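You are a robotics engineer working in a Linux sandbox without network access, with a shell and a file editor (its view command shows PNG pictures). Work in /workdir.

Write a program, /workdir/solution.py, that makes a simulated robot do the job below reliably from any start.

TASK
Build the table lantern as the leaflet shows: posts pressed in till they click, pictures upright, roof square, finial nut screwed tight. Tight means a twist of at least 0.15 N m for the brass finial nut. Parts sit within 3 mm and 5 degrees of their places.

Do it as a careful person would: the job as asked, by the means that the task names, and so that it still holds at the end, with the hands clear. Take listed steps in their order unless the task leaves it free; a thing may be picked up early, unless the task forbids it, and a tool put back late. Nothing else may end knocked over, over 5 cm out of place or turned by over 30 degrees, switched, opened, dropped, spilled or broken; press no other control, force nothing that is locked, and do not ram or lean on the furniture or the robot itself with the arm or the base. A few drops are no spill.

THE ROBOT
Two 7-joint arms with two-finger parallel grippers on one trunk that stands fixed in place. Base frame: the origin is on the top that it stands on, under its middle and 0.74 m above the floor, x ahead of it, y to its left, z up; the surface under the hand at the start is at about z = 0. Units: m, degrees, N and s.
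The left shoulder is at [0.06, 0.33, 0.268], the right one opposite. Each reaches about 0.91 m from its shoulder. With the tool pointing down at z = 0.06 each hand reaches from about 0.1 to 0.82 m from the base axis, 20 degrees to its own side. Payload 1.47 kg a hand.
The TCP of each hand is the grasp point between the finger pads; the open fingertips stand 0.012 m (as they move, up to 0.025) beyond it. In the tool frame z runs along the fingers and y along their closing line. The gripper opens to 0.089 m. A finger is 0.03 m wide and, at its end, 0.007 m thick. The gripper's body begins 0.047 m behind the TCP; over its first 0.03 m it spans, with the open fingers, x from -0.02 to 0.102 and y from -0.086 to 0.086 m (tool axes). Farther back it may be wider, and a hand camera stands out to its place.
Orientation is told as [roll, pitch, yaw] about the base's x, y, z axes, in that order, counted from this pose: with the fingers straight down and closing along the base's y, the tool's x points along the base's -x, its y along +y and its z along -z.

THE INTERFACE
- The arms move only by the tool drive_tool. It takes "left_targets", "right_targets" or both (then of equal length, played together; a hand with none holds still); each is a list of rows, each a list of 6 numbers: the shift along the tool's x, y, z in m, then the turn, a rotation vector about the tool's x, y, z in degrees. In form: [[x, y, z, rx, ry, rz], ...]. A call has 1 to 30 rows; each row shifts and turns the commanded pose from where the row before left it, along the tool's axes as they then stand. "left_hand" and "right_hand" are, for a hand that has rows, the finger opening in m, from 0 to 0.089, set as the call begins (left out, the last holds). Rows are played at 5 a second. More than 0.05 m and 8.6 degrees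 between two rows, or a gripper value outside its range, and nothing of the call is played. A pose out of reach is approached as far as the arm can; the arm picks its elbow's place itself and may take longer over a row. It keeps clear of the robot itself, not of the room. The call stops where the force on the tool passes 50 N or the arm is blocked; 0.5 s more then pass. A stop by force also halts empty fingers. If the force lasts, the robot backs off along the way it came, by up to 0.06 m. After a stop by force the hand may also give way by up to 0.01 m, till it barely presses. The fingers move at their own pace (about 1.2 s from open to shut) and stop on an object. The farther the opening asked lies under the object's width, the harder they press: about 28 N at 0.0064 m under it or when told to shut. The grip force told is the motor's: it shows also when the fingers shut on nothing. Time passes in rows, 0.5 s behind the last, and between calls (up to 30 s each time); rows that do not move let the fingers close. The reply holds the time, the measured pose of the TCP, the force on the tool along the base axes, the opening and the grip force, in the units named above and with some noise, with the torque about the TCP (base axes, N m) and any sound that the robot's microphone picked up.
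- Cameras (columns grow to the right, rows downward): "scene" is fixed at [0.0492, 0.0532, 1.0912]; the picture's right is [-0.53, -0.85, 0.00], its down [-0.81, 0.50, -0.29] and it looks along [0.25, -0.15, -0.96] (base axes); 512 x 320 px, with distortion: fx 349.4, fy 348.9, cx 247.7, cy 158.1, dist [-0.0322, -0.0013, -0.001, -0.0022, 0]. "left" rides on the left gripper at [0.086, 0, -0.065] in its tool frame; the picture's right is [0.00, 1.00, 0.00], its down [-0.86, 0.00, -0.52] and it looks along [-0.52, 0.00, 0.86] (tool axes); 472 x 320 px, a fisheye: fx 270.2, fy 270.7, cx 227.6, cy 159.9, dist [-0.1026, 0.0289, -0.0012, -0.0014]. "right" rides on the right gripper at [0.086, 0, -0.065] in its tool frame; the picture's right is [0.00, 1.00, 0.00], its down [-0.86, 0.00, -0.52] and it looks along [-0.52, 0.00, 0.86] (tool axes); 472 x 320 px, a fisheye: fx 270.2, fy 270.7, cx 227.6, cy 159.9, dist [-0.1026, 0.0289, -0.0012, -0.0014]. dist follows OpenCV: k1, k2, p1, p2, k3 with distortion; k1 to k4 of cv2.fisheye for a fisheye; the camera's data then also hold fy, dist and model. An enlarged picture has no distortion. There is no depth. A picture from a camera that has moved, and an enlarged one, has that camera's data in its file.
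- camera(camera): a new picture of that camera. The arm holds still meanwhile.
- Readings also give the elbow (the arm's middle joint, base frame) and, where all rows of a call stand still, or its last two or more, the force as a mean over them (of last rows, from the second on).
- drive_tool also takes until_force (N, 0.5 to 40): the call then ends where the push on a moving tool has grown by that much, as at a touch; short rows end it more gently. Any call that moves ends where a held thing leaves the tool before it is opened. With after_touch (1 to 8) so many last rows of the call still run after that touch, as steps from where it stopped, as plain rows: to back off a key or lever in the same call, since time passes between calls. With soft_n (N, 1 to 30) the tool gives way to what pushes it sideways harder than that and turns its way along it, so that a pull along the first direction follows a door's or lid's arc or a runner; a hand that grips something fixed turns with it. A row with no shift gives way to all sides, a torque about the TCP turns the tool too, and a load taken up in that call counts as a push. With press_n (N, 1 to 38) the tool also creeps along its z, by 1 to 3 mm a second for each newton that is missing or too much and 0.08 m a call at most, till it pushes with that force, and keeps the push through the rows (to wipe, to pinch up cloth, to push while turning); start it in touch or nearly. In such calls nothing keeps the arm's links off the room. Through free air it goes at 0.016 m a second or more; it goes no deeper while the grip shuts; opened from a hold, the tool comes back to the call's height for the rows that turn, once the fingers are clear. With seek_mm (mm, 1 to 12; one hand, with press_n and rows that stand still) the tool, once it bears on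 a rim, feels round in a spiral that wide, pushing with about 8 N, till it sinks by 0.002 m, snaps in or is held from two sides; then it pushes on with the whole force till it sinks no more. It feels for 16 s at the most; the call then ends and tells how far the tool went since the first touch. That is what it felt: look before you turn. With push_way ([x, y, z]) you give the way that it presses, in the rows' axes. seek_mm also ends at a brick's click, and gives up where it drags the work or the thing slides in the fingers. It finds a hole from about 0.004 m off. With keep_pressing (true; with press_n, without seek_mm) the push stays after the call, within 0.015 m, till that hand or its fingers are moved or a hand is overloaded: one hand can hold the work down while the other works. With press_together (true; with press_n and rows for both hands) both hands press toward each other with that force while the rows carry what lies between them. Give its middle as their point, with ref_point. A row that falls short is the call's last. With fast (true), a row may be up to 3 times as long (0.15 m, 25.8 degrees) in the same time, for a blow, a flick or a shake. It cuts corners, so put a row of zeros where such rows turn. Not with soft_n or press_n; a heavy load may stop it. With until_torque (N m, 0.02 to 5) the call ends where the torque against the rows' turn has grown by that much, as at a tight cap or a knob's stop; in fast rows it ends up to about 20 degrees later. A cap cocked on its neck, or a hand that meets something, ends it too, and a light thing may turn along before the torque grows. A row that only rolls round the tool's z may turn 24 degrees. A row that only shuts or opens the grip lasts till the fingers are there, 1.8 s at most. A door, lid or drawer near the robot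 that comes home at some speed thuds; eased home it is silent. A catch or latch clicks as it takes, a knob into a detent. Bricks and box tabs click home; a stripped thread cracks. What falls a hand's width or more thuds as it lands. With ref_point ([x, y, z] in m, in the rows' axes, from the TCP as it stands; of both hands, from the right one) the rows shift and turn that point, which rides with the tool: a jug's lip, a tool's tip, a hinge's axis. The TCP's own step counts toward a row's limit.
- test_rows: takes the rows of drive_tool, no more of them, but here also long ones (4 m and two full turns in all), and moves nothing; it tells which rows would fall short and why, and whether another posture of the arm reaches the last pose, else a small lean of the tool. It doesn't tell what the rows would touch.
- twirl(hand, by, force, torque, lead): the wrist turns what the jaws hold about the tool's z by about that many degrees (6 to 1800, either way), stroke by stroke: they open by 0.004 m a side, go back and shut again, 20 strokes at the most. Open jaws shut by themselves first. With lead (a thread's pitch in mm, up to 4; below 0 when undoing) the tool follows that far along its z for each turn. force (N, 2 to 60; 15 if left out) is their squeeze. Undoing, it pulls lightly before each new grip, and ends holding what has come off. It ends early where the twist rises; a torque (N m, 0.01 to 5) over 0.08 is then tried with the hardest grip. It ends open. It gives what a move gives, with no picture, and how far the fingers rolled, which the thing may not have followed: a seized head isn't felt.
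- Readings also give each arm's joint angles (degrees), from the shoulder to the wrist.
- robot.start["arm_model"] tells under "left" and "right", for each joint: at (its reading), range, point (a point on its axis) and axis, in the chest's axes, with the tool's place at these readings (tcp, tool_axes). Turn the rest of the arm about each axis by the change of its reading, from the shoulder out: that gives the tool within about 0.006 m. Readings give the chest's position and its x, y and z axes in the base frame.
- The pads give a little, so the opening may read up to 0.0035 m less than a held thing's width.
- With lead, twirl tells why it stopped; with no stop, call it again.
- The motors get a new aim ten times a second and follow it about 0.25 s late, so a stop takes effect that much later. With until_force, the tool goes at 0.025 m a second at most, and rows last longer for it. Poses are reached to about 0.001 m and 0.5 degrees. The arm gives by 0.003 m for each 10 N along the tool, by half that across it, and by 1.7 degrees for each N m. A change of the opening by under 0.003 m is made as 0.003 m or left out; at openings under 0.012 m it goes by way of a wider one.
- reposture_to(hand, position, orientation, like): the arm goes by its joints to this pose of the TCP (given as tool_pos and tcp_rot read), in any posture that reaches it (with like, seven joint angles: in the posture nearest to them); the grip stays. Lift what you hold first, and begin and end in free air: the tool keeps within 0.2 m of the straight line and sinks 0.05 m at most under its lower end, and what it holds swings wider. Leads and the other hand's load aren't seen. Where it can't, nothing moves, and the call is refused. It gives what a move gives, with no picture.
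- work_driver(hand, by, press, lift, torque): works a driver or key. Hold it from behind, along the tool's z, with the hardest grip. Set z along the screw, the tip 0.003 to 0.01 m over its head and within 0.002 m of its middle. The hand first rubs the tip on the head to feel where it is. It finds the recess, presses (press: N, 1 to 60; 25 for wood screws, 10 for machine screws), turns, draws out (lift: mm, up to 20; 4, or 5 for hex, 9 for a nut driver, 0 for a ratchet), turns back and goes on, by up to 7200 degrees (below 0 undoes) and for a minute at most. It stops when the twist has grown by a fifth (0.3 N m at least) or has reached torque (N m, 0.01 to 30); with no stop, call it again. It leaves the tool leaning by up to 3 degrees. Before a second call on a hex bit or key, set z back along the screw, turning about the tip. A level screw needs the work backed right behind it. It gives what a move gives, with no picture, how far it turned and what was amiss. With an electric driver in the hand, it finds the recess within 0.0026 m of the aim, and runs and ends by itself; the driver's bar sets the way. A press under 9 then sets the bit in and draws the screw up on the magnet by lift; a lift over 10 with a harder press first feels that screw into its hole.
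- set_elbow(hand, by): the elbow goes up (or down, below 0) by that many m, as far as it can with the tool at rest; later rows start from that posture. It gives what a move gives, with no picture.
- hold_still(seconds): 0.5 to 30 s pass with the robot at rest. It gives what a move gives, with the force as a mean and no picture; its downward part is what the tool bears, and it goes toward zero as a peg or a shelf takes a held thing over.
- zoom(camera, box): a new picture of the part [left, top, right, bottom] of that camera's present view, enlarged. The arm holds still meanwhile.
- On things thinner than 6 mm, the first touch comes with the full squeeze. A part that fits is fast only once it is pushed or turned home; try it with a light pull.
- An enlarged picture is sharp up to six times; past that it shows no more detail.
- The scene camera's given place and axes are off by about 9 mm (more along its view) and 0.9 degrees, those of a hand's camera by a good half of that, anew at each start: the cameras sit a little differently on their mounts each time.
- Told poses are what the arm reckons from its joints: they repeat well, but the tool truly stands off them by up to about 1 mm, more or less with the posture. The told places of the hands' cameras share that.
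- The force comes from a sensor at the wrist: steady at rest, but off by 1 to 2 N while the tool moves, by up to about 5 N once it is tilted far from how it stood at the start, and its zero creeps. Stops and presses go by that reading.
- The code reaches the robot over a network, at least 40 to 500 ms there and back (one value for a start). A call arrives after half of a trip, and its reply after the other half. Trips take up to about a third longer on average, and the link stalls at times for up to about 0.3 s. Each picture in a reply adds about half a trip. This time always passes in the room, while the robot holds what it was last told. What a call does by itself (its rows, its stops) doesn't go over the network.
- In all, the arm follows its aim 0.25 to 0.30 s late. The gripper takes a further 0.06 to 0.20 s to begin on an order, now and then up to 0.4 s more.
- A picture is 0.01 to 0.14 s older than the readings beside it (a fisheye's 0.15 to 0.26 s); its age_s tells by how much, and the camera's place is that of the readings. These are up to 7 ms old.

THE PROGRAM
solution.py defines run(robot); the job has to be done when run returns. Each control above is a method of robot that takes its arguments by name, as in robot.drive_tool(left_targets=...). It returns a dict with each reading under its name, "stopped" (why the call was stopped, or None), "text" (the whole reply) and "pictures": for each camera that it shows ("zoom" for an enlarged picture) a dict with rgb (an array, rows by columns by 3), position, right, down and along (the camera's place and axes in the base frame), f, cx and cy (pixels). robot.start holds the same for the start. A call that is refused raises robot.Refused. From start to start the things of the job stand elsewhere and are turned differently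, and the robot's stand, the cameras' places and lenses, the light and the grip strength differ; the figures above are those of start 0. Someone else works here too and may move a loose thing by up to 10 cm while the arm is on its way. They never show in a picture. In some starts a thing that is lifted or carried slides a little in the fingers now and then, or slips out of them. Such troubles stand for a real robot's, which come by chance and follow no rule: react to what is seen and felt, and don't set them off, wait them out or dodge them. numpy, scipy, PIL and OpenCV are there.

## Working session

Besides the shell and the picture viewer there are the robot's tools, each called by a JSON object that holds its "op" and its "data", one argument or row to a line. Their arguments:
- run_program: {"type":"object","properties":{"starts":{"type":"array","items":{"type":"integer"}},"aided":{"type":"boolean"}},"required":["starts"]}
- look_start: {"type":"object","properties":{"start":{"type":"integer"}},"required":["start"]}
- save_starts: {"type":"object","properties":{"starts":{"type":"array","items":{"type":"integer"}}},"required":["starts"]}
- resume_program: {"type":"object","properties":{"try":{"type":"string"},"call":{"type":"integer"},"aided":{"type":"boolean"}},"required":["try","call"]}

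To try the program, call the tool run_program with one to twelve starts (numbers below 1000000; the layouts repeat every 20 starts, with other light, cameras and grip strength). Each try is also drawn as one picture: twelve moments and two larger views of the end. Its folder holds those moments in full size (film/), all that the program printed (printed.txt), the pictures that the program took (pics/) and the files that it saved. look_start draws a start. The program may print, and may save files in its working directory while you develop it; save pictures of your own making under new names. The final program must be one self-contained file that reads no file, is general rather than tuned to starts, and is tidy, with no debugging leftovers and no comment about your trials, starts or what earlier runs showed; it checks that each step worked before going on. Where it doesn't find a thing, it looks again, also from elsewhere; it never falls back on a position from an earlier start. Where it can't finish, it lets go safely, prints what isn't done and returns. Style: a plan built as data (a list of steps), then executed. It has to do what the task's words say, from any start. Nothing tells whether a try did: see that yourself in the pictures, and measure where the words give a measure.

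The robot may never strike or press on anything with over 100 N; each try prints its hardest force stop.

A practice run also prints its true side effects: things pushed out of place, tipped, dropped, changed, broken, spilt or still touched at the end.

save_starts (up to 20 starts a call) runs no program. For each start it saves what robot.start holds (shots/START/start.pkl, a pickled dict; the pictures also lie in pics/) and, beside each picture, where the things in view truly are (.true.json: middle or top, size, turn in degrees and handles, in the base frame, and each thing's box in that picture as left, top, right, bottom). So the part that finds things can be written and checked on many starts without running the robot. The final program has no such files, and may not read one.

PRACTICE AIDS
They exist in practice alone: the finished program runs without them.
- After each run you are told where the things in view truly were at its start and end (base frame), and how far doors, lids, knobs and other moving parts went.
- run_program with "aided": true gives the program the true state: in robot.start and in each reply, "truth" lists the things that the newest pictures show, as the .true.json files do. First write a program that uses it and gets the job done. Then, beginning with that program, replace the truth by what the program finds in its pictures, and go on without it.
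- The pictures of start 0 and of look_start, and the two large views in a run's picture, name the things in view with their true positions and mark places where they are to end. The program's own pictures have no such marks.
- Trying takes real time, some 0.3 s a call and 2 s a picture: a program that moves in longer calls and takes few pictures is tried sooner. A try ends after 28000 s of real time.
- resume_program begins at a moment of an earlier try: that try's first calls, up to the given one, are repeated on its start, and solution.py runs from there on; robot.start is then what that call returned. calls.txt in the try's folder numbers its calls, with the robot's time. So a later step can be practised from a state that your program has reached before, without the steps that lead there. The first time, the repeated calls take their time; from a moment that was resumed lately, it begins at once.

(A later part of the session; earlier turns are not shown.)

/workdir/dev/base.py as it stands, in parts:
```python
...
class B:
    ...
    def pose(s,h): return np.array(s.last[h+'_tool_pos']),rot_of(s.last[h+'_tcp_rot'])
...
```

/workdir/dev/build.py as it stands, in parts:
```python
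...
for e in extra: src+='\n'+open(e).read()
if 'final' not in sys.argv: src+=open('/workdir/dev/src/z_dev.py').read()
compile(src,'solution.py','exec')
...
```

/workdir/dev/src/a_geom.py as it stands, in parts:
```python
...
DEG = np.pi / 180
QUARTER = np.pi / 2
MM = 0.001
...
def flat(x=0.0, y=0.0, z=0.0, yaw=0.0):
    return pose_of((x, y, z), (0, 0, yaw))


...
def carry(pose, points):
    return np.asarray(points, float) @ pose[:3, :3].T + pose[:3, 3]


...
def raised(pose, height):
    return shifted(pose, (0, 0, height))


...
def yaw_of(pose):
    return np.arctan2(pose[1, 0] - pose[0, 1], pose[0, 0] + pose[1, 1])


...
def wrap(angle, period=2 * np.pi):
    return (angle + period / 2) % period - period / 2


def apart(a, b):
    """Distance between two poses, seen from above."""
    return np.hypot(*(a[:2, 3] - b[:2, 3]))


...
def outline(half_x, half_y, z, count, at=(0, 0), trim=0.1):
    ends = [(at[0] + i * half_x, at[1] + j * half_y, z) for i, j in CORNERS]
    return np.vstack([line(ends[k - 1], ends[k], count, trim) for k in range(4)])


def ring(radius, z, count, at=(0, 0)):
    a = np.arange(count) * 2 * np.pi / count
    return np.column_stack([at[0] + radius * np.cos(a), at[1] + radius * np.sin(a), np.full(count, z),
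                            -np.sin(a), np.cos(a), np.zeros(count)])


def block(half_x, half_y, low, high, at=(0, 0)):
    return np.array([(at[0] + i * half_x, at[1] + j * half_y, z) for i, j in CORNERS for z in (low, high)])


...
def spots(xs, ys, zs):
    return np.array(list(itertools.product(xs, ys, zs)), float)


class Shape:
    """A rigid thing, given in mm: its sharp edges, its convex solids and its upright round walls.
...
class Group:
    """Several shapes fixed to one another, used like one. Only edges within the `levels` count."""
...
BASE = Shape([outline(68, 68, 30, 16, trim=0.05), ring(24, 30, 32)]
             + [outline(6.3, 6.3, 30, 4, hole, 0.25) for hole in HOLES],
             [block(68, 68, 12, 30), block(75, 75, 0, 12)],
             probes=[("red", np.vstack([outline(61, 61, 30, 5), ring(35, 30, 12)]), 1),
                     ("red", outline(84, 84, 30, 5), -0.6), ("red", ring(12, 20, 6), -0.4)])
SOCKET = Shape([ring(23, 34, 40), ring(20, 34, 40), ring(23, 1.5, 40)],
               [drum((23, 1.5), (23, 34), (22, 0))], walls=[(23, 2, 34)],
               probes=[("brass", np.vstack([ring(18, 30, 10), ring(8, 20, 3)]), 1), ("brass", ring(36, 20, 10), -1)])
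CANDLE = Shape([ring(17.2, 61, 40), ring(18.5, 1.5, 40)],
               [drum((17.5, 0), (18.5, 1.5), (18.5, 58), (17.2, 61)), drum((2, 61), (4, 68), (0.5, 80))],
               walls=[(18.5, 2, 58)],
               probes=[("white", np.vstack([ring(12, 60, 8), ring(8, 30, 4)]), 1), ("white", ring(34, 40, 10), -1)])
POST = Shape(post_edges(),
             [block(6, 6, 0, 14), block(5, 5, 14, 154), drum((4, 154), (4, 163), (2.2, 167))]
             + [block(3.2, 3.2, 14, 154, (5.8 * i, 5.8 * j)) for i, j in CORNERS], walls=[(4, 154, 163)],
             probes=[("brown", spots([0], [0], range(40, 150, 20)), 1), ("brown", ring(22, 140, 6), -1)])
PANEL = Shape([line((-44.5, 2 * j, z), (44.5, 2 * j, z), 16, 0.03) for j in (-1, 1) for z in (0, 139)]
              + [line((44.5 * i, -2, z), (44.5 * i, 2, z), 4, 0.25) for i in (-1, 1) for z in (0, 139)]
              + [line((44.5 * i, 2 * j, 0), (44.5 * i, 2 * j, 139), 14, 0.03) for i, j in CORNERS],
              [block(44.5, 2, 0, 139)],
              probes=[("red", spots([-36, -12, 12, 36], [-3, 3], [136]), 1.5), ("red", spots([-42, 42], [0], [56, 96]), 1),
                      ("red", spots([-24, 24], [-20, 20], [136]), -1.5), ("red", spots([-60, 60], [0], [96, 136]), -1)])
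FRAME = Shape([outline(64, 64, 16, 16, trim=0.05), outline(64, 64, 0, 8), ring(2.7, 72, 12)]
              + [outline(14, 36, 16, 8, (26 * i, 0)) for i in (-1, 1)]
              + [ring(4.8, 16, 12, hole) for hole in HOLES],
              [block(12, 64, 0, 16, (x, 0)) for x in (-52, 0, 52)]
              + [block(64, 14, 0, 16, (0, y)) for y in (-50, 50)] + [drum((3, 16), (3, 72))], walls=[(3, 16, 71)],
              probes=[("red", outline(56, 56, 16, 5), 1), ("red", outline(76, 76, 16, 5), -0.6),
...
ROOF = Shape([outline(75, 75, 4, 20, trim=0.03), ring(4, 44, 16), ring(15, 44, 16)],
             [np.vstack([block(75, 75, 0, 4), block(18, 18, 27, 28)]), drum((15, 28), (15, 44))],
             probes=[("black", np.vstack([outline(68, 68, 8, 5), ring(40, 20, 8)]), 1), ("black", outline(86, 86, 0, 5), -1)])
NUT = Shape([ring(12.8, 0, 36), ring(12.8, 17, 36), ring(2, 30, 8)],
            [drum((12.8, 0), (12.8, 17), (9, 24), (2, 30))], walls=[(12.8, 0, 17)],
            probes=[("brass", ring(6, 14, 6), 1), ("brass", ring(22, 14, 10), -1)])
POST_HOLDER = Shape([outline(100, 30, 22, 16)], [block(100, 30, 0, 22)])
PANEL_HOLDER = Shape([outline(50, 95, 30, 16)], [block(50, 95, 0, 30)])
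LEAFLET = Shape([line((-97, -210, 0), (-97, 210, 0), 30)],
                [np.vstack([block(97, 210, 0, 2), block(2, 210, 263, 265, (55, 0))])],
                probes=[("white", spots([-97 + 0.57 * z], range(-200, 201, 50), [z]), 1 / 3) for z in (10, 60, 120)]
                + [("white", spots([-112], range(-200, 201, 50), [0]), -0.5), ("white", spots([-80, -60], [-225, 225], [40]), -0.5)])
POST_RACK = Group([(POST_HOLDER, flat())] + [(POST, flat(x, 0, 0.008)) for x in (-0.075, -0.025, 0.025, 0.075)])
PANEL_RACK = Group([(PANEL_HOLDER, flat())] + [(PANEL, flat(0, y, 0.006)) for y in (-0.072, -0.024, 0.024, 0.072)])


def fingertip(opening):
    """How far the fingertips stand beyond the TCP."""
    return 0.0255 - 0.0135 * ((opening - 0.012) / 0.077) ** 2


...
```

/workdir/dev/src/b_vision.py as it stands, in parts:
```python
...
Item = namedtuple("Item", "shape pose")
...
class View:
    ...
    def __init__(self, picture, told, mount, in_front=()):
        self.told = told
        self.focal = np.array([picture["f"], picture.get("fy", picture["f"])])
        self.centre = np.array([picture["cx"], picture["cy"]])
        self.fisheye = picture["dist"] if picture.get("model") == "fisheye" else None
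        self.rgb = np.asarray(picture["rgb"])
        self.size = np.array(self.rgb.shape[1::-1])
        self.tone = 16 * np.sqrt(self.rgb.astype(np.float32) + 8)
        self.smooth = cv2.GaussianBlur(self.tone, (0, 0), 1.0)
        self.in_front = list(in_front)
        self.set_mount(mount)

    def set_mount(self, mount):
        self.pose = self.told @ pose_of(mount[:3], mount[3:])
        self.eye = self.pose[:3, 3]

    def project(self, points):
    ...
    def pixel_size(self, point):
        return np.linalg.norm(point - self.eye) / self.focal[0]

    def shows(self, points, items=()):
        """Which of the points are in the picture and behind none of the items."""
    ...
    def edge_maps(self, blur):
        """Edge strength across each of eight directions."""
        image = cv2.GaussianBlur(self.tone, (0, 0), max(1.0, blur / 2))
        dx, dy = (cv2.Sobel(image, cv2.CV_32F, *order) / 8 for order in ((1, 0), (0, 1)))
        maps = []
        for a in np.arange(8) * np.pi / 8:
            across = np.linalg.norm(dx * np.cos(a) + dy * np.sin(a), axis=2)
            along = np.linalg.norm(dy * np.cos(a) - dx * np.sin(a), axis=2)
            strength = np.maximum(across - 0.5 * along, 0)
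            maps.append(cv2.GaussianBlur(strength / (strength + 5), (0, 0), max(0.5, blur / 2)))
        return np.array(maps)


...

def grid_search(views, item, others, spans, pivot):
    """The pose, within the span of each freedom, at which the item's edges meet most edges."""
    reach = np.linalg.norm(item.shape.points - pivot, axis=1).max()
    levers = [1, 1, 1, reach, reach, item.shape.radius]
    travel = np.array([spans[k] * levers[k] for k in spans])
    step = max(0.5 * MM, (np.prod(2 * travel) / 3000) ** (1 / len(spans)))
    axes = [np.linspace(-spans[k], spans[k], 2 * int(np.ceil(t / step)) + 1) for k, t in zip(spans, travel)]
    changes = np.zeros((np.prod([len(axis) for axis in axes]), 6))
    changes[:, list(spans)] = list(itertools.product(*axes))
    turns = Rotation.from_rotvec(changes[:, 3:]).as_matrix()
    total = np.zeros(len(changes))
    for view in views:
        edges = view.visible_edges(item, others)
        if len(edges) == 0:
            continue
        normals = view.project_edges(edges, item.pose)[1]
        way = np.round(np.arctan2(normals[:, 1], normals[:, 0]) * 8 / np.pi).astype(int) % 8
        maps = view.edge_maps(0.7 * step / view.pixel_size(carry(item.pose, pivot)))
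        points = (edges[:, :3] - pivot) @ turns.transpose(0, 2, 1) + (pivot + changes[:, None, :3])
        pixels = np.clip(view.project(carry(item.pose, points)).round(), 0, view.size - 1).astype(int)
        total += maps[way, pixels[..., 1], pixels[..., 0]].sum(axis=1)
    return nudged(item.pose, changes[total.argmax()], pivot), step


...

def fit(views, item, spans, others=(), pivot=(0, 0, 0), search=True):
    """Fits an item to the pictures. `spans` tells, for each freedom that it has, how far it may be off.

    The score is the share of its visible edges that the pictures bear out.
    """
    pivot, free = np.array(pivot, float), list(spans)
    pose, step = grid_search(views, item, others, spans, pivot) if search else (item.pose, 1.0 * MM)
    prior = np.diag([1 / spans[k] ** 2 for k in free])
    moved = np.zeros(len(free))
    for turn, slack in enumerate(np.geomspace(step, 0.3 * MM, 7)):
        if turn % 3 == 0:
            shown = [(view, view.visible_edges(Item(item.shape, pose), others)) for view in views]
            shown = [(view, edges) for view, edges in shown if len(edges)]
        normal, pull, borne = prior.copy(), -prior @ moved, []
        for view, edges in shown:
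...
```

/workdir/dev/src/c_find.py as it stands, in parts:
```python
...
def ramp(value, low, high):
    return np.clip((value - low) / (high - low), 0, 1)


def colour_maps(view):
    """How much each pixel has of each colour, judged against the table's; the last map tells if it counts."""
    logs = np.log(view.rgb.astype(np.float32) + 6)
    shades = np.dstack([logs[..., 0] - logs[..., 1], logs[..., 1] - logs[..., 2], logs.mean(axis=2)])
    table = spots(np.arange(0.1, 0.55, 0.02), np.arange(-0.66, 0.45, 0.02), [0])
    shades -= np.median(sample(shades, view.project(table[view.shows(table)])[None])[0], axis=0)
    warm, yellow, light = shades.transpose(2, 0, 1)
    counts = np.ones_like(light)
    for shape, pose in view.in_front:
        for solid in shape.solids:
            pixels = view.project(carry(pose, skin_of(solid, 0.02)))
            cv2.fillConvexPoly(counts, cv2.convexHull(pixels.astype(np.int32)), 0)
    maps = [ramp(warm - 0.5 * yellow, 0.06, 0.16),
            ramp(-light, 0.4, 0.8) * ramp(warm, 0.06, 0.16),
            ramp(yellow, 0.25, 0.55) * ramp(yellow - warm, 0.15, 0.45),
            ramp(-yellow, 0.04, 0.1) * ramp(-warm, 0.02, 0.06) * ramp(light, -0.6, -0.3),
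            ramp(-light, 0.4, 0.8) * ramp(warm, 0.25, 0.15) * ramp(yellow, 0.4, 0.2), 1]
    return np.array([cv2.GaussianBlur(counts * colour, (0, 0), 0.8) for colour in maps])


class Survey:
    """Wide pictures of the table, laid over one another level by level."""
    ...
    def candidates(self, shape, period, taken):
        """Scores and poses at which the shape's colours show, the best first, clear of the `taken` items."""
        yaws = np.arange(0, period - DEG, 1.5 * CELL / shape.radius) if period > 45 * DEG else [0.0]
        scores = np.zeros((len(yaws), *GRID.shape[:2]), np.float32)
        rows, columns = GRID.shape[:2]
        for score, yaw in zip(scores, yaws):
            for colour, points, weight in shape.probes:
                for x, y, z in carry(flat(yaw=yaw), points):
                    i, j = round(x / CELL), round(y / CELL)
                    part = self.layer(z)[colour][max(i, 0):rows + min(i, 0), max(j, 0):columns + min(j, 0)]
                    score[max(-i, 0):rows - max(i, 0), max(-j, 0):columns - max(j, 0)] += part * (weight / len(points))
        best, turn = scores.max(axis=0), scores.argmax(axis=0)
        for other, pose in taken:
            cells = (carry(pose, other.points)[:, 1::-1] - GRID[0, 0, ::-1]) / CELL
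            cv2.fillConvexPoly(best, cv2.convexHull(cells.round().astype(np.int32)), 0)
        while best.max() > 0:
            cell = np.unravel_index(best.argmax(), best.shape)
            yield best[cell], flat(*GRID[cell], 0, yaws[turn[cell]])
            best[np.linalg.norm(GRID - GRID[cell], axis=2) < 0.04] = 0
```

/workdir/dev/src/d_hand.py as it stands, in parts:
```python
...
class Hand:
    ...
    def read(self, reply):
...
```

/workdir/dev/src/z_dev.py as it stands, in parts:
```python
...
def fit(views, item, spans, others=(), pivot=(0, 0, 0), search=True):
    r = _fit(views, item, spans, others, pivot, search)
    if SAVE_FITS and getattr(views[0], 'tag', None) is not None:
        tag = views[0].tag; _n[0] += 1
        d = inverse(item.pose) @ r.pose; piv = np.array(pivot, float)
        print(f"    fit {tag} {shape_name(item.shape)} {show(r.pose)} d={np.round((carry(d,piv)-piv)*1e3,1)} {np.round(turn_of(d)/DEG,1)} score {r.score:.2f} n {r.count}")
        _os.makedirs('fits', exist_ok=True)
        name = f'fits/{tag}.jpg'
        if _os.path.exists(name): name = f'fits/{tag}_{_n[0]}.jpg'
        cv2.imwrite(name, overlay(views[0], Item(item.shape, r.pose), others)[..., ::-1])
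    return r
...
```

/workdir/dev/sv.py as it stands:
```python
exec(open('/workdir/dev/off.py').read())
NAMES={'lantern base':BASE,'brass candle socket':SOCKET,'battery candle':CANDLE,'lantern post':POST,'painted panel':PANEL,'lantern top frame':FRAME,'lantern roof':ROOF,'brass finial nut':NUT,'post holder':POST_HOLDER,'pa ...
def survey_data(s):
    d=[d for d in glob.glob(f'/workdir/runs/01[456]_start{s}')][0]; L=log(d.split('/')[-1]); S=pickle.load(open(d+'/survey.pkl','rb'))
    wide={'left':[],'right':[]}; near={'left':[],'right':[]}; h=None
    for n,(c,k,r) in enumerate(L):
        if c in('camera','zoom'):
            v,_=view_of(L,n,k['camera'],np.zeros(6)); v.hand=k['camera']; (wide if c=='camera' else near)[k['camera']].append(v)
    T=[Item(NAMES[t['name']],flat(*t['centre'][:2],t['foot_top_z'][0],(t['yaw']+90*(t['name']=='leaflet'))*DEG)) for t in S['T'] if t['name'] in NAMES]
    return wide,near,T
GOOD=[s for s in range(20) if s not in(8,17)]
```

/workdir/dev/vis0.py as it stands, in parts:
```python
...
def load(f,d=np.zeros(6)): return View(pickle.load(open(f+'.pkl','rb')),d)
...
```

```bash
cd /workdir && cat > dev/t10.py <<'E'
exec(open('/workdir/dev/sv.py').read())
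M=pickle.load(open('/workdir/dev/mounts.pkl','rb'))
rows=[]
for s,sh in [(14,SOCKET),(11,SOCKET),(15,SOCKET),(14,NUT),(2,NUT),(4,CANDLE)]:
    wide,near,T=survey_data(s); it=next(i for i in T if i.shape is sh); r=[]
    for v in [v for h in wide for v in wide[h]]:
        v.set_mount(M[s,v.hand]); u=v.project(carry(it.pose,(0,0,.02)))
        r.append(cv2.resize(cv2.getRectSubPix(v.rgb,(60,60),tuple(map(float,u))),(150,150),interpolation=cv2.INTER_CUBIC)*v.shows(carry(it.pose,[(0,0,.02)]))[0])
    rows.append(np.hstack(r))
cv2.imwrite('v/a.png',np.vstack(rows)[...,::-1])
E
python3 dev/t10.py
```

```text
(no output)
```

View /workdir/v/a.png

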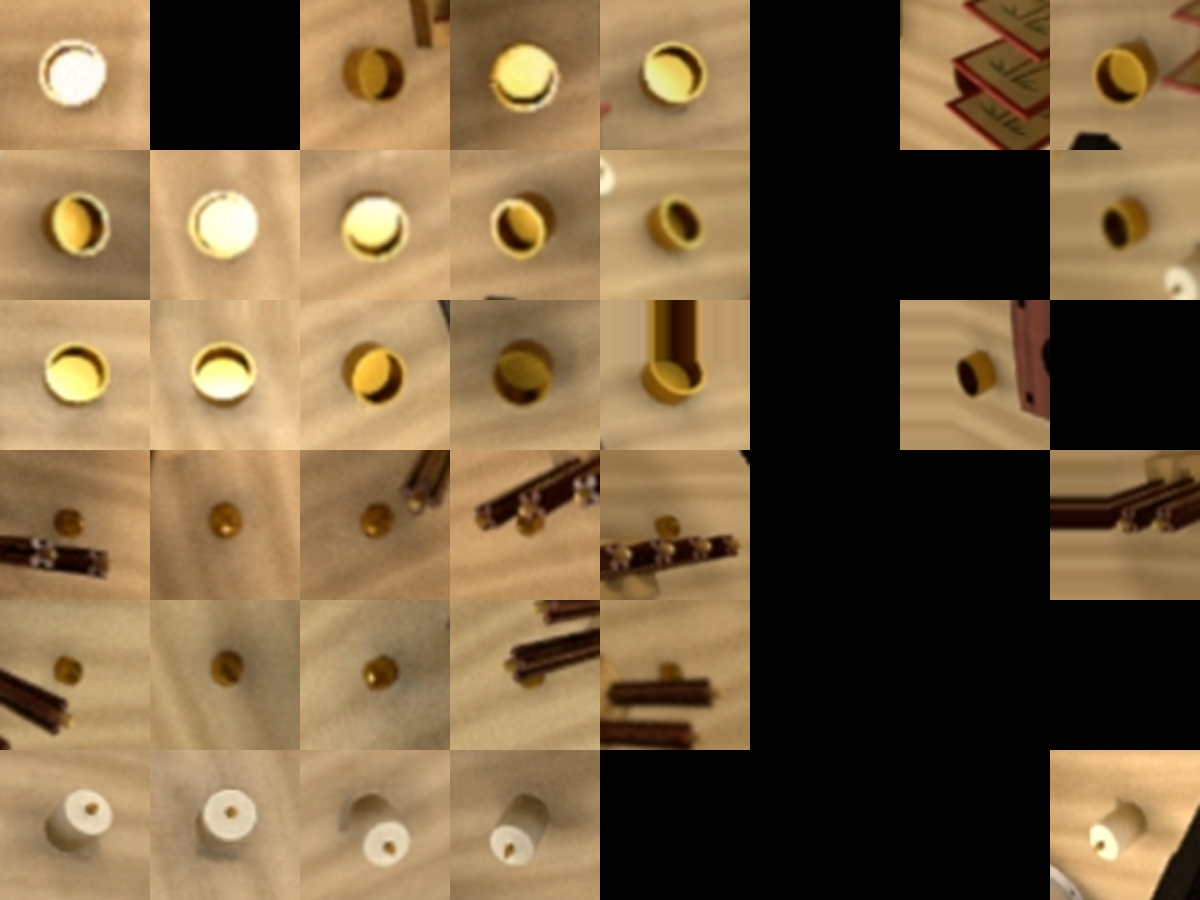

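```bash
cd /workdir && python3 - <<'E'
p='/workdir/dev/src/a_geom.py'; s=open(p).read()
s=s[:s.index('POST_RACK')]+s[s.index('\n\ndef fingertip'):]
s=s.replace('''probes=[("brown", spots([0], [0], range(40, 150, 20)), 1), ("brown", ring(22, 140, 6), -1)])''','''probes=[("brown", spots([0], [0], range(40, 150, 16)), 1), ("brown", ring(24, 136, 8), -0.5),
                     ("brown", ring(24, 56, 8), -0.5)])''')
s=s.replace('''[("red", spots([-36, -12, 12, 36], [-3, 3], [136]), 1.5), ("red", spots([-42, 42], [0], [56, 96]), 1),
                      ("red", spots([-24, 24], [-20, 20], [136]), -1.5), ("red", spots([-60, 60], [0], [96, 136]), -1)])''','''[("red", spots([-40, -24, -8, 8, 24, 40], [0], [136]), 0.7), ("red", spots([-42, 42], [0], [88, 112]), 0.5),
                      ("red", spots([-24, 0, 24], [-18, 18], [136]), -0.8), ("red", spots([-58, 58], [0], [112, 136]), -0.4)])''')
open(p,'w').write(s)
p='/workdir/dev/src/b_vision.py'; s=open(p).read()
s=s.replace("else (item.pose, 1.0 * MM)","else (item.pose, 4 * MM)")
open(p,'w').write(s)
p='/workdir/dev/src/c_find.py'; s=open(p).read()
s=s.replace("ramp(yellow, 0.25, 0.55) * ramp(yellow - warm, 0.15, 0.45),","np.maximum(ramp(yellow, 0.25, 0.55) * ramp(yellow - warm, 0.15, 0.45), glare),")
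s=s.replace("    counts = np.ones_like(light)\n","    glare = ramp(view.rgb[..., 1].astype(np.float32), 225, 245) * ramp(view.rgb[..., 0].astype(np.float32), 245, 252)\n    counts = np.ones_like(light)\n")
s=s.replace("< 0.04] = 0","< 0.03] = 0")
open(p,'w').write(s)
E
cat > dev/t9.py <<'E'
exec(open('/workdir/dev/sv.py').read())
import time
M=pickle.load(open('/workdir/dev/mounts.pkl','rb'))
USE=dict(left=[0,1,3],right=[0,1,3]) if len(sys.argv)<3 else eval(sys.argv[2])
for s in GOOD[int(sys.argv[1])::2]:
    wide,near,T=survey_data(s); t=time.time()
    V=[wide[h][k] for h in wide for k in USE[h]]
    for v in V: v.set_mount(M[s,v.hand])
    S=Survey(V); taken=[i for i in T if i.shape in(BASE,LEAFLET)]; out=[]
    for tag,sh,per,n in [('Pa',PANEL,np.pi,4),('Po',POST,QUARTER,4),('F',FRAME,np.pi,1),('R',ROOF,QUARTER,1),('C',CANDLE,0,1),('S',SOCKET,0,1),('N',NUT,0,1)]:
        its=[i for i in T if i.shape is sh]; good=[];bad=[]
        for sc,p in itertools.islice(S.candidates(sh,per if sh is not POST else 0,taken),n+3):
            if sh is PANEL: p=raised(p,.006)
            if sh is POST: p=raised(p,.008)
            sp={0:.008,1:.008,**({5:8*DEG} if per else {}),**({3:3*DEG} if sh is PANEL else {})}
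            if sh is POST: f=fit(V,Item(sh,p),{0:.004,1:.004,5:45*DEG},taken,(0,0,.14))
            else: f=fit(V,Item(sh,p),sp,taken,(0,0,sh.top),False)
            it=min(its,key=lambda i:apart(i.pose,f.pose)); d=apart(f.pose@flat(z=.07),it.pose)
            (good if d<.008 else bad).append((sc+f.score,sc,f.score,d,abs(wrap(yaw_of(f.pose)-yaw_of(it.pose),per or 1e-9))/DEG))
        g=min(good) if len(good)==n else (0,0,0,0,0); b=max(bad+[(0,0,0)])
        out.append(f"{tag} {g[1]*100:.0f}+{g[2]*100:.0f}/{b[1]*100:.0f}+{b[2]*100:.0f} {max([x[3] for x in good]+[0])*1e3:.0f}"+(f",{max([x[4] for x in good]+[0]):.0f}" if per else ''))
        taken+=its
    print(s,' | '.join(out),round(time.time()-t),flush=True)
E
export OMP_NUM_THREADS=1 OPENBLAS_NUM_THREADS=1; (python3 dev/t9.py 0 > /tmp/o0 & python3 dev/t9.py 1 > /tmp/o1; wait); sort -n /tmp/o0 /tmp/o1
```

```text
0 Pa 63+65/62+45 6,4 | Po 63+63/53+57 2,32 | F 95+82/47+51 0,0 | R 83+94/47+61 2,0 | C 89+78/60+30 0 | S 92+74/30+43 1 | N 84+57/34+62 2 6
1 Pa 78+69/66+57 5,3 | Po 63+79/56+33 2,13 | F 96+92/47+51 1,0 | R 76+97/47+54 2,0 | C 93+92/58+27 2 | S 80+84/35+53 0 | N 94+81/42+64 0 6
2 Pa 72+66/62+25 3,1 | Po 71+60/53+56 7,34 | F 94+91/44+52 0,0 | R 74+95/43+52 3,0 | C 94+90/55+34 1 | S 67+77/26+54 2 | N 80+64/36+56 6 6
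3 Pa 69+68/65+54 3,2 | Po 56+78/47+0 2,3 | F 94+88/48+48 2,0 | R 73+96/43+52 2,0 | C 72+91/63+59 1 | S 72+79/35+49 3 | N 96+86/38+63 0 6
4 Pa 69+66/63+74 5,3 | Po 57+70/55+65 5,4 | F 89+89/47+55 1,0 | R 75+97/49+61 3,0 | C 81+92/63+41 1 | S 90+82/26+52 2 | N 98+81/51+70 1 6
5 Pa 75+61/62+51 3,3 | Po 63+63/55+52 6,14 | F 96+87/49+53 0,1 | R 79+95/46+60 1,0 | C 71+93/63+39 1 | S 92+81/25+46 1 | N 94+62/43+76 3 6
6 Pa 83+73/64+64 5,2 | Po 61+79/52+59 2,12 | F 95+87/48+49 0,0 | R 77+98/41+58 1,0 | C 88+91/58+38 1 | S 66+86/33+62 1 | N 91+85/37+69 0 6
7 Pa 70+74/69+67 4,2 | Po 67+69/55+63 6,2 | F 93+86/45+57 1,0 | R 75+97/45+53 2,1 | C 84+97/63+37 0 | S 73+80/30+45 1 | N 97+69/44+62 2 6
9 Pa 78+70/67+57 2,5 | Po 61+76/57+64 1,3 | F 94+88/47+56 0,0 | R 78+97/39+66 1,0 | C 98+88/62+48 1 | S 75+77/21+53 2 | N 93+81/44+59 0 8
10 Pa 83+59/54+57 7,3 | Po 64+71/41+54 1,1 | F 88+88/47+52 1,0 | R 75+91/46+52 2,1 | C 93+89/61+36 0 | S 93+84/38+47 1 | N 89+81/47+72 1 9
11 Pa 93+66/70+54 3,1 | Po 60+72/53+53 3,15 | F 94+85/49+48 1,0 | R 74+91/47+55 1,0 | C 86+89/52+44 1 | S 66+67/16+47 1 | N 88+71/20+65 2 10
12 Pa 0+0/70+75 5,3 | Po 67+72/48+44 2,18 | F 93+86/47+55 1,0 | R 71+96/42+60 2,1 | C 87+93/52+32 1 | S 0+0/74+48 0 | N 90+85/35+74 0 11
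13 Pa 73+67/65+60 3,1 | Po 69+60/48+49 6,8 | F 89+90/46+51 1,0 | R 81+94/47+49 3,0 | C 94+84/50+28 1 | S 0+0/63+41 0 | N 89+67/41+77 2 8
14 Pa 76+72/70+64 3,1 | Po 59+72/61+52 4,1 | F 92+89/47+51 1,0 | R 67+94/42+46 2,0 | C 87+91/60+26 0 | S 55+74/27+40 1 | N 66+74/27+59 2 7
15 Pa 70+74/57+37 2,1 | Po 61+79/56+65 2,23 | F 90+88/48+49 0,0 | R 78+95/46+52 2,0 | C 96+83/65+53 1 | S 82+74/28+50 1 | N 87+76/54+78 2 6
16 Pa 79+54/64+36 4,4 | Po 58+68/56+45 4,5 | F 96+91/48+47 1,0 | R 75+97/40+57 1,0 | C 79+93/63+39 0 | S 93+90/20+75 1 | N 96+87/49+72 1 7
18 Pa 0+0/82+70 2,2 | Po 58+78/56+49 2,2 | F 92+93/50+55 1,0 | R 82+95/42+56 1,1 | C 85+93/63+42 1 | S 75+91/30+62 1 | N 94+87/47+53 0 7
19 Pa 72+70/66+55 3,1 | Po 56+78/57+67 3,9 | F 89+85/50+54 1,1 | R 76+97/42+47 2,0 | C 86+89/63+40 0 | S 78+76/33+55 1 | N 94+78/45+81 1 7
```

```bash
cd /workdir && python3 - <<'E'
p='/workdir/dev/src/a_geom.py'; s=open(p).read()
s=s.replace('''POST_HOLDER = Shape([outline(100, 30, 22, 16)], [block(100, 30, 0, 22)])
PANEL_HOLDER = Shape([outline(50, 95, 30, 16)], [block(50, 95, 0, 30)])
''','''POST_HOLDER = Shape([outline(100, 30, 22, 16)], [block(100, 30, 0, 22)],
                    probes=[("brown", spots([-125, 125], [0], [56, 136]), -1)])
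PANEL_HOLDER = Shape([outline(50, 95, 30, 16)], [block(50, 95, 0, 30)],
                     probes=[("red", spots([-30, 0, 30], [-124, -116, 116, 124], [144]), -2)])
''')
s=s.replace('''

def fingertip''','''POST_RACK = Group([(POST_HOLDER, flat())] + [(POST, flat(x, 0, 0.008)) for x in (-0.075, -0.025, 0.025, 0.075)])
PANEL_RACK = Group([(PANEL_HOLDER, flat())] + [(PANEL, flat(0, y, 0.006)) for y in (-0.072, -0.024, 0.024, 0.072)])


def fingertip''')
s=s.replace('spots([-40, -24, -8, 8, 24, 40], [0], [136]), 0.7)','spots([-36, -12, 12, 36], [-3, 3], [136]), 1)')
s=s.replace('[-18, 18], [136]), -0.8)','[-22, 22], [136]), -1)')
open(p,'w').write(s)
p='/workdir/dev/src/b_vision.py'; s=open(p).read()
s=s.replace('''def fit(views, item, spans, others=(), pivot=(0, 0, 0), search=True):''','''def fit(views, item, spans, others=(), pivot=(0, 0, 0)):''')
s=s.replace('''grid_search(views, item, others, spans, pivot) if search else (item.pose, 4 * MM)''','''grid_search(views, item, others, spans, pivot)''')
s=s.replace('''    step = max(0.5 * MM, (np.prod(2 * travel) / 3000) ** (1 / len(spans)))
''','''    pixel = min(view.pixel_size(carry(item.pose, pivot)) for view in views)
    step = max(0.5 * MM, pixel, (np.prod(2 * travel) / 3000) ** (1 / len(spans)))
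''')
s=s.replace('''        maps = view.edge_maps(0.7 * step / view.pixel_size(carry(item.pose, pivot)))
''','''        maps = view.edge_maps(max(1, round(0.7 * step / view.pixel_size(carry(item.pose, pivot)))))
''')
s=s.replace('''        image = cv2.GaussianBlur(self.tone, (0, 0), max(1.0, blur / 2))
''','''        if blur in self.maps:
            return self.maps[blur]
        image = cv2.GaussianBlur(self.tone, (0, 0), max(1.0, blur / 2))
''')
s=s.replace('''(0, 0), max(0.5, blur / 2)))
        return np.array(maps)''','''(0, 0), blur / 2))
        return self.maps.setdefault(blur, np.array(maps))''')
s=s.replace("self.in_front = list(in_front)\n","self.in_front, self.maps = list(in_front), {}\n")
open(p,'w').write(s)
p='/workdir/dev/src/z_dev.py'; s=open(p).read()
s=s.replace(", pivot=(0, 0, 0), search=True):",", pivot=(0, 0, 0)):").replace("pivot, search)","pivot)")
open(p,'w').write(s)
E
cat > dev/t9.py <<'E'
exec(open('/workdir/dev/sv.py').read())
import time
M=pickle.load(open('/workdir/dev/mounts.pkl','rb'))
USE=dict(left=[0,1,3],right=[0,1,3]) if len(sys.argv)<3 else eval(sys.argv[2])
for s in GOOD[int(sys.argv[1])::2]:
    wide,near,T=survey_data(s); t=time.time()
    V=[wide[h][k] for h in wide for k in USE[h]]
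    for v in V: v.set_mount(M[s,v.hand])
    S=Survey(V); taken=[i for i in T if i.shape in(BASE,)]; out=[]
    for tag,sh,per,ts in [('L',LEAFLET,2*np.pi,LEAFLET),('Pa',PANEL_RACK,np.pi,PANEL_HOLDER),('Po',POST_RACK,np.pi,POST_HOLDER),('F',FRAME,np.pi,FRAME),('R',ROOF,QUARTER,ROOF),('C',CANDLE,0,CANDLE),('S',SOCKET,0,SOCKET),('N',NUT,0,NUT)]:
        it=next((i for i in T if i.shape is ts),None); good=[];bad=[]
        if it is None: continue
        for sc,p in itertools.islice(S.candidates(sh,per,taken),3):
            f=fit(V,Item(sh,p),{0:.008,1:.008,**({5:.014/sh.radius} if per else {})},taken)
            d=apart(f.pose,it.pose)
            (good if d<(.025 if sh is LEAFLET else .008) else bad).append((sc+f.score,sc,f.score,d,abs(wrap(yaw_of(f.pose)-yaw_of(it.pose),per or 1e-9))/DEG))
        g=max(good+[(0,0,0,0,0)]); b=max(bad+[(0,0,0)])
        out.append(f"{tag} {g[1]*100:.0f}+{g[2]*100:.0f}/{b[1]*100:.0f}+{b[2]*100:.0f} {g[3]*1e3:.0f}"+(f",{g[4]:.0f}" if per else ''))
        taken+=[Item(sh,it.pose)]
    print(s,' | '.join(out),round(time.time()-t),flush=True)
E
export OMP_NUM_THREADS=1 OPENBLAS_NUM_THREADS=1; (python3 dev/t9.py 0 > /tmp/o0 & python3 dev/t9.py 1 > /tmp/o1; wait); sort -n /tmp/o0 /tmp/o1
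```

```text
0 L 68+89/59+60 5,1 | Pa 51+69/37+62 1,1 | Po 50+74/35+60 1,0 | F 95+81/47+50 0,0 | R 83+94/47+61 2,0 | C 89+80/57+42 1 | S 92+73/29+29 1 | N 84+57/34+93 2 12
1 L 67+100/58+0 4,0 | Pa 50+72/39+65 2,0 | Po 49+83/33+68 1,0 | F 96+92/47+53 1,0 | R 76+97/47+61 2,0 | C 93+91/56+38 1 | S 80+78/22+51 1 | N 94+81/36+91 3 12
2 L 75+100/62+82 8,0 | Pa 53+68/45+65 2,0 | Po 59+78/38+60 1,0 | F 94+91/44+52 0,0 | R 74+95/43+55 3,0 | C 94+89/58+39 1 | S 67+77/32+37 2 | N 80+84/16+49 1 12
3 L 79+99/61+83 2,0 | Pa 48+75/39+68 3,0 | Po 47+88/31+73 1,0 | F 94+88/48+47 2,0 | R 73+96/43+51 2,0 | C 72+90/63+59 1 | S 72+76/22+46 0 | N 96+87/34+61 1 12
4 L 68+100/55+55 9,0 | Pa 48+75/31+69 3,0 | Po 47+84/31+65 1,0 | F 89+91/47+59 0,0 | R 75+97/49+64 3,0 | C 81+91/58+53 1 | S 90+87/34+35 1 | N 98+78/51+74 1 9
5 L 63+98/59+97 11,0 | Pa 56+76/55+77 3,0 | Po 47+80/32+68 0,0 | F 96+86/49+57 0,0 | R 79+95/46+60 1,0 | C 71+93/63+47 1 | S 92+83/25+62 1 | N 94+73/43+78 2 10
6 L 81+100/62+84 14,0 | Pa 62+74/53+65 2,1 | Po 49+83/31+65 0,0 | F 95+88/49+47 0,0 | R 77+98/44+60 1,0 | C 88+92/58+64 1 | S 66+84/33+47 2 | N 91+84/34+59 2 9
7 L 72+100/63+93 2,0 | Pa 49+73/41+71 4,0 | Po 47+83/31+66 0,0 | F 93+86/45+58 1,0 | R 75+98/45+55 1,1 | C 84+96/63+41 0 | S 73+81/26+54 1 | N 97+75/31+88 1 9
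9 L 72+100/59+83 3,0 | Pa 52+75/37+69 3,1 | Po 53+80/37+65 1,0 | F 94+88/52+51 0,0 | R 78+97/47+62 1,0 | C 98+89/62+50 1 | S 75+83/31+30 2 | N 93+81/44+76 0 13
10 Pa 48+70/41+70 3,1 | Po 52+80/33+69 1,0 | F 88+88/47+53 1,1 | R 75+91/46+61 2,1 | C 93+89/61+46 0 | S 93+84/32+51 1 | N 89+76/42+72 1 12
11 L 71+100/63+89 15,0 | Pa 61+74/49+69 3,1 | Po 52+77/35+59 0,0 | F 94+84/45+50 1,0 | R 74+92/47+55 2,0 | C 86+89/59+43 1 | S 66+71/15+43 2 | N 88+64/26+60 3 8
12 L 69+98/59+82 4,0 | Pa 42+77/45+66 1,1 | Po 52+84/33+68 1,0 | F 93+86/47+57 1,0 | R 71+96/42+62 1,1 | C 87+93/52+40 1 | S 74+82/29+32 1 | N 90+85/34+60 0 8
13 L 76+99/59+84 14,0 | Pa 58+70/49+66 2,0 | Po 49+78/34+64 0,1 | F 89+91/46+53 0,0 | R 81+93/47+54 3,0 | C 94+83/50+27 1 | S 63+73/22+68 4 | N 89+70/41+81 1 8
14 L 76+100/61+86 2,0 | Pa 66+68/54+65 4,1 | Po 41+85/30+72 1,0 | F 92+90/47+51 1,0 | R 67+95/39+52 2,0 | C 87+91/60+30 1 | S 55+79/18+60 2 | N 66+86/28+53 1 8
15 L 67+100/62+86 3,0 | Pa 58+76/46+67 2,0 | Po 55+81/38+64 1,1 | F 90+88/49+52 0,0 | R 78+95/46+58 2,0 | C 96+82/65+48 0 | S 82+74/23+66 1 | N 87+80/52+76 3 8
16 L 72+100/60+89 6,0 | Pa 51+78/45+73 3,0 | Po 47+86/33+66 0,0 | F 96+91/48+48 1,0 | R 75+97/40+63 1,0 | C 79+93/62+51 0 | S 93+89/29+55 1 | N 96+86/49+65 1 7
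18 L 83+100/62+89 11,1 | Pa 50+71/34+69 3,0 | Po 51+83/34+64 0,0 | F 92+92/50+54 1,0 | R 82+95/42+62 1,1 | C 85+93/65+51 1 | S 75+89/30+58 2 | N 94+86/47+51 1 7
19 L 77+100/62+94 5,0 | Pa 47+74/39+68 2,0 | Po 48+81/31+64 0,1 | F 89+86/50+55 1,1 | R 76+98/42+56 2,0 | C 86+88/63+44 0 | S 78+74/30+37 1 | N 94+81/36+68 0 7
```

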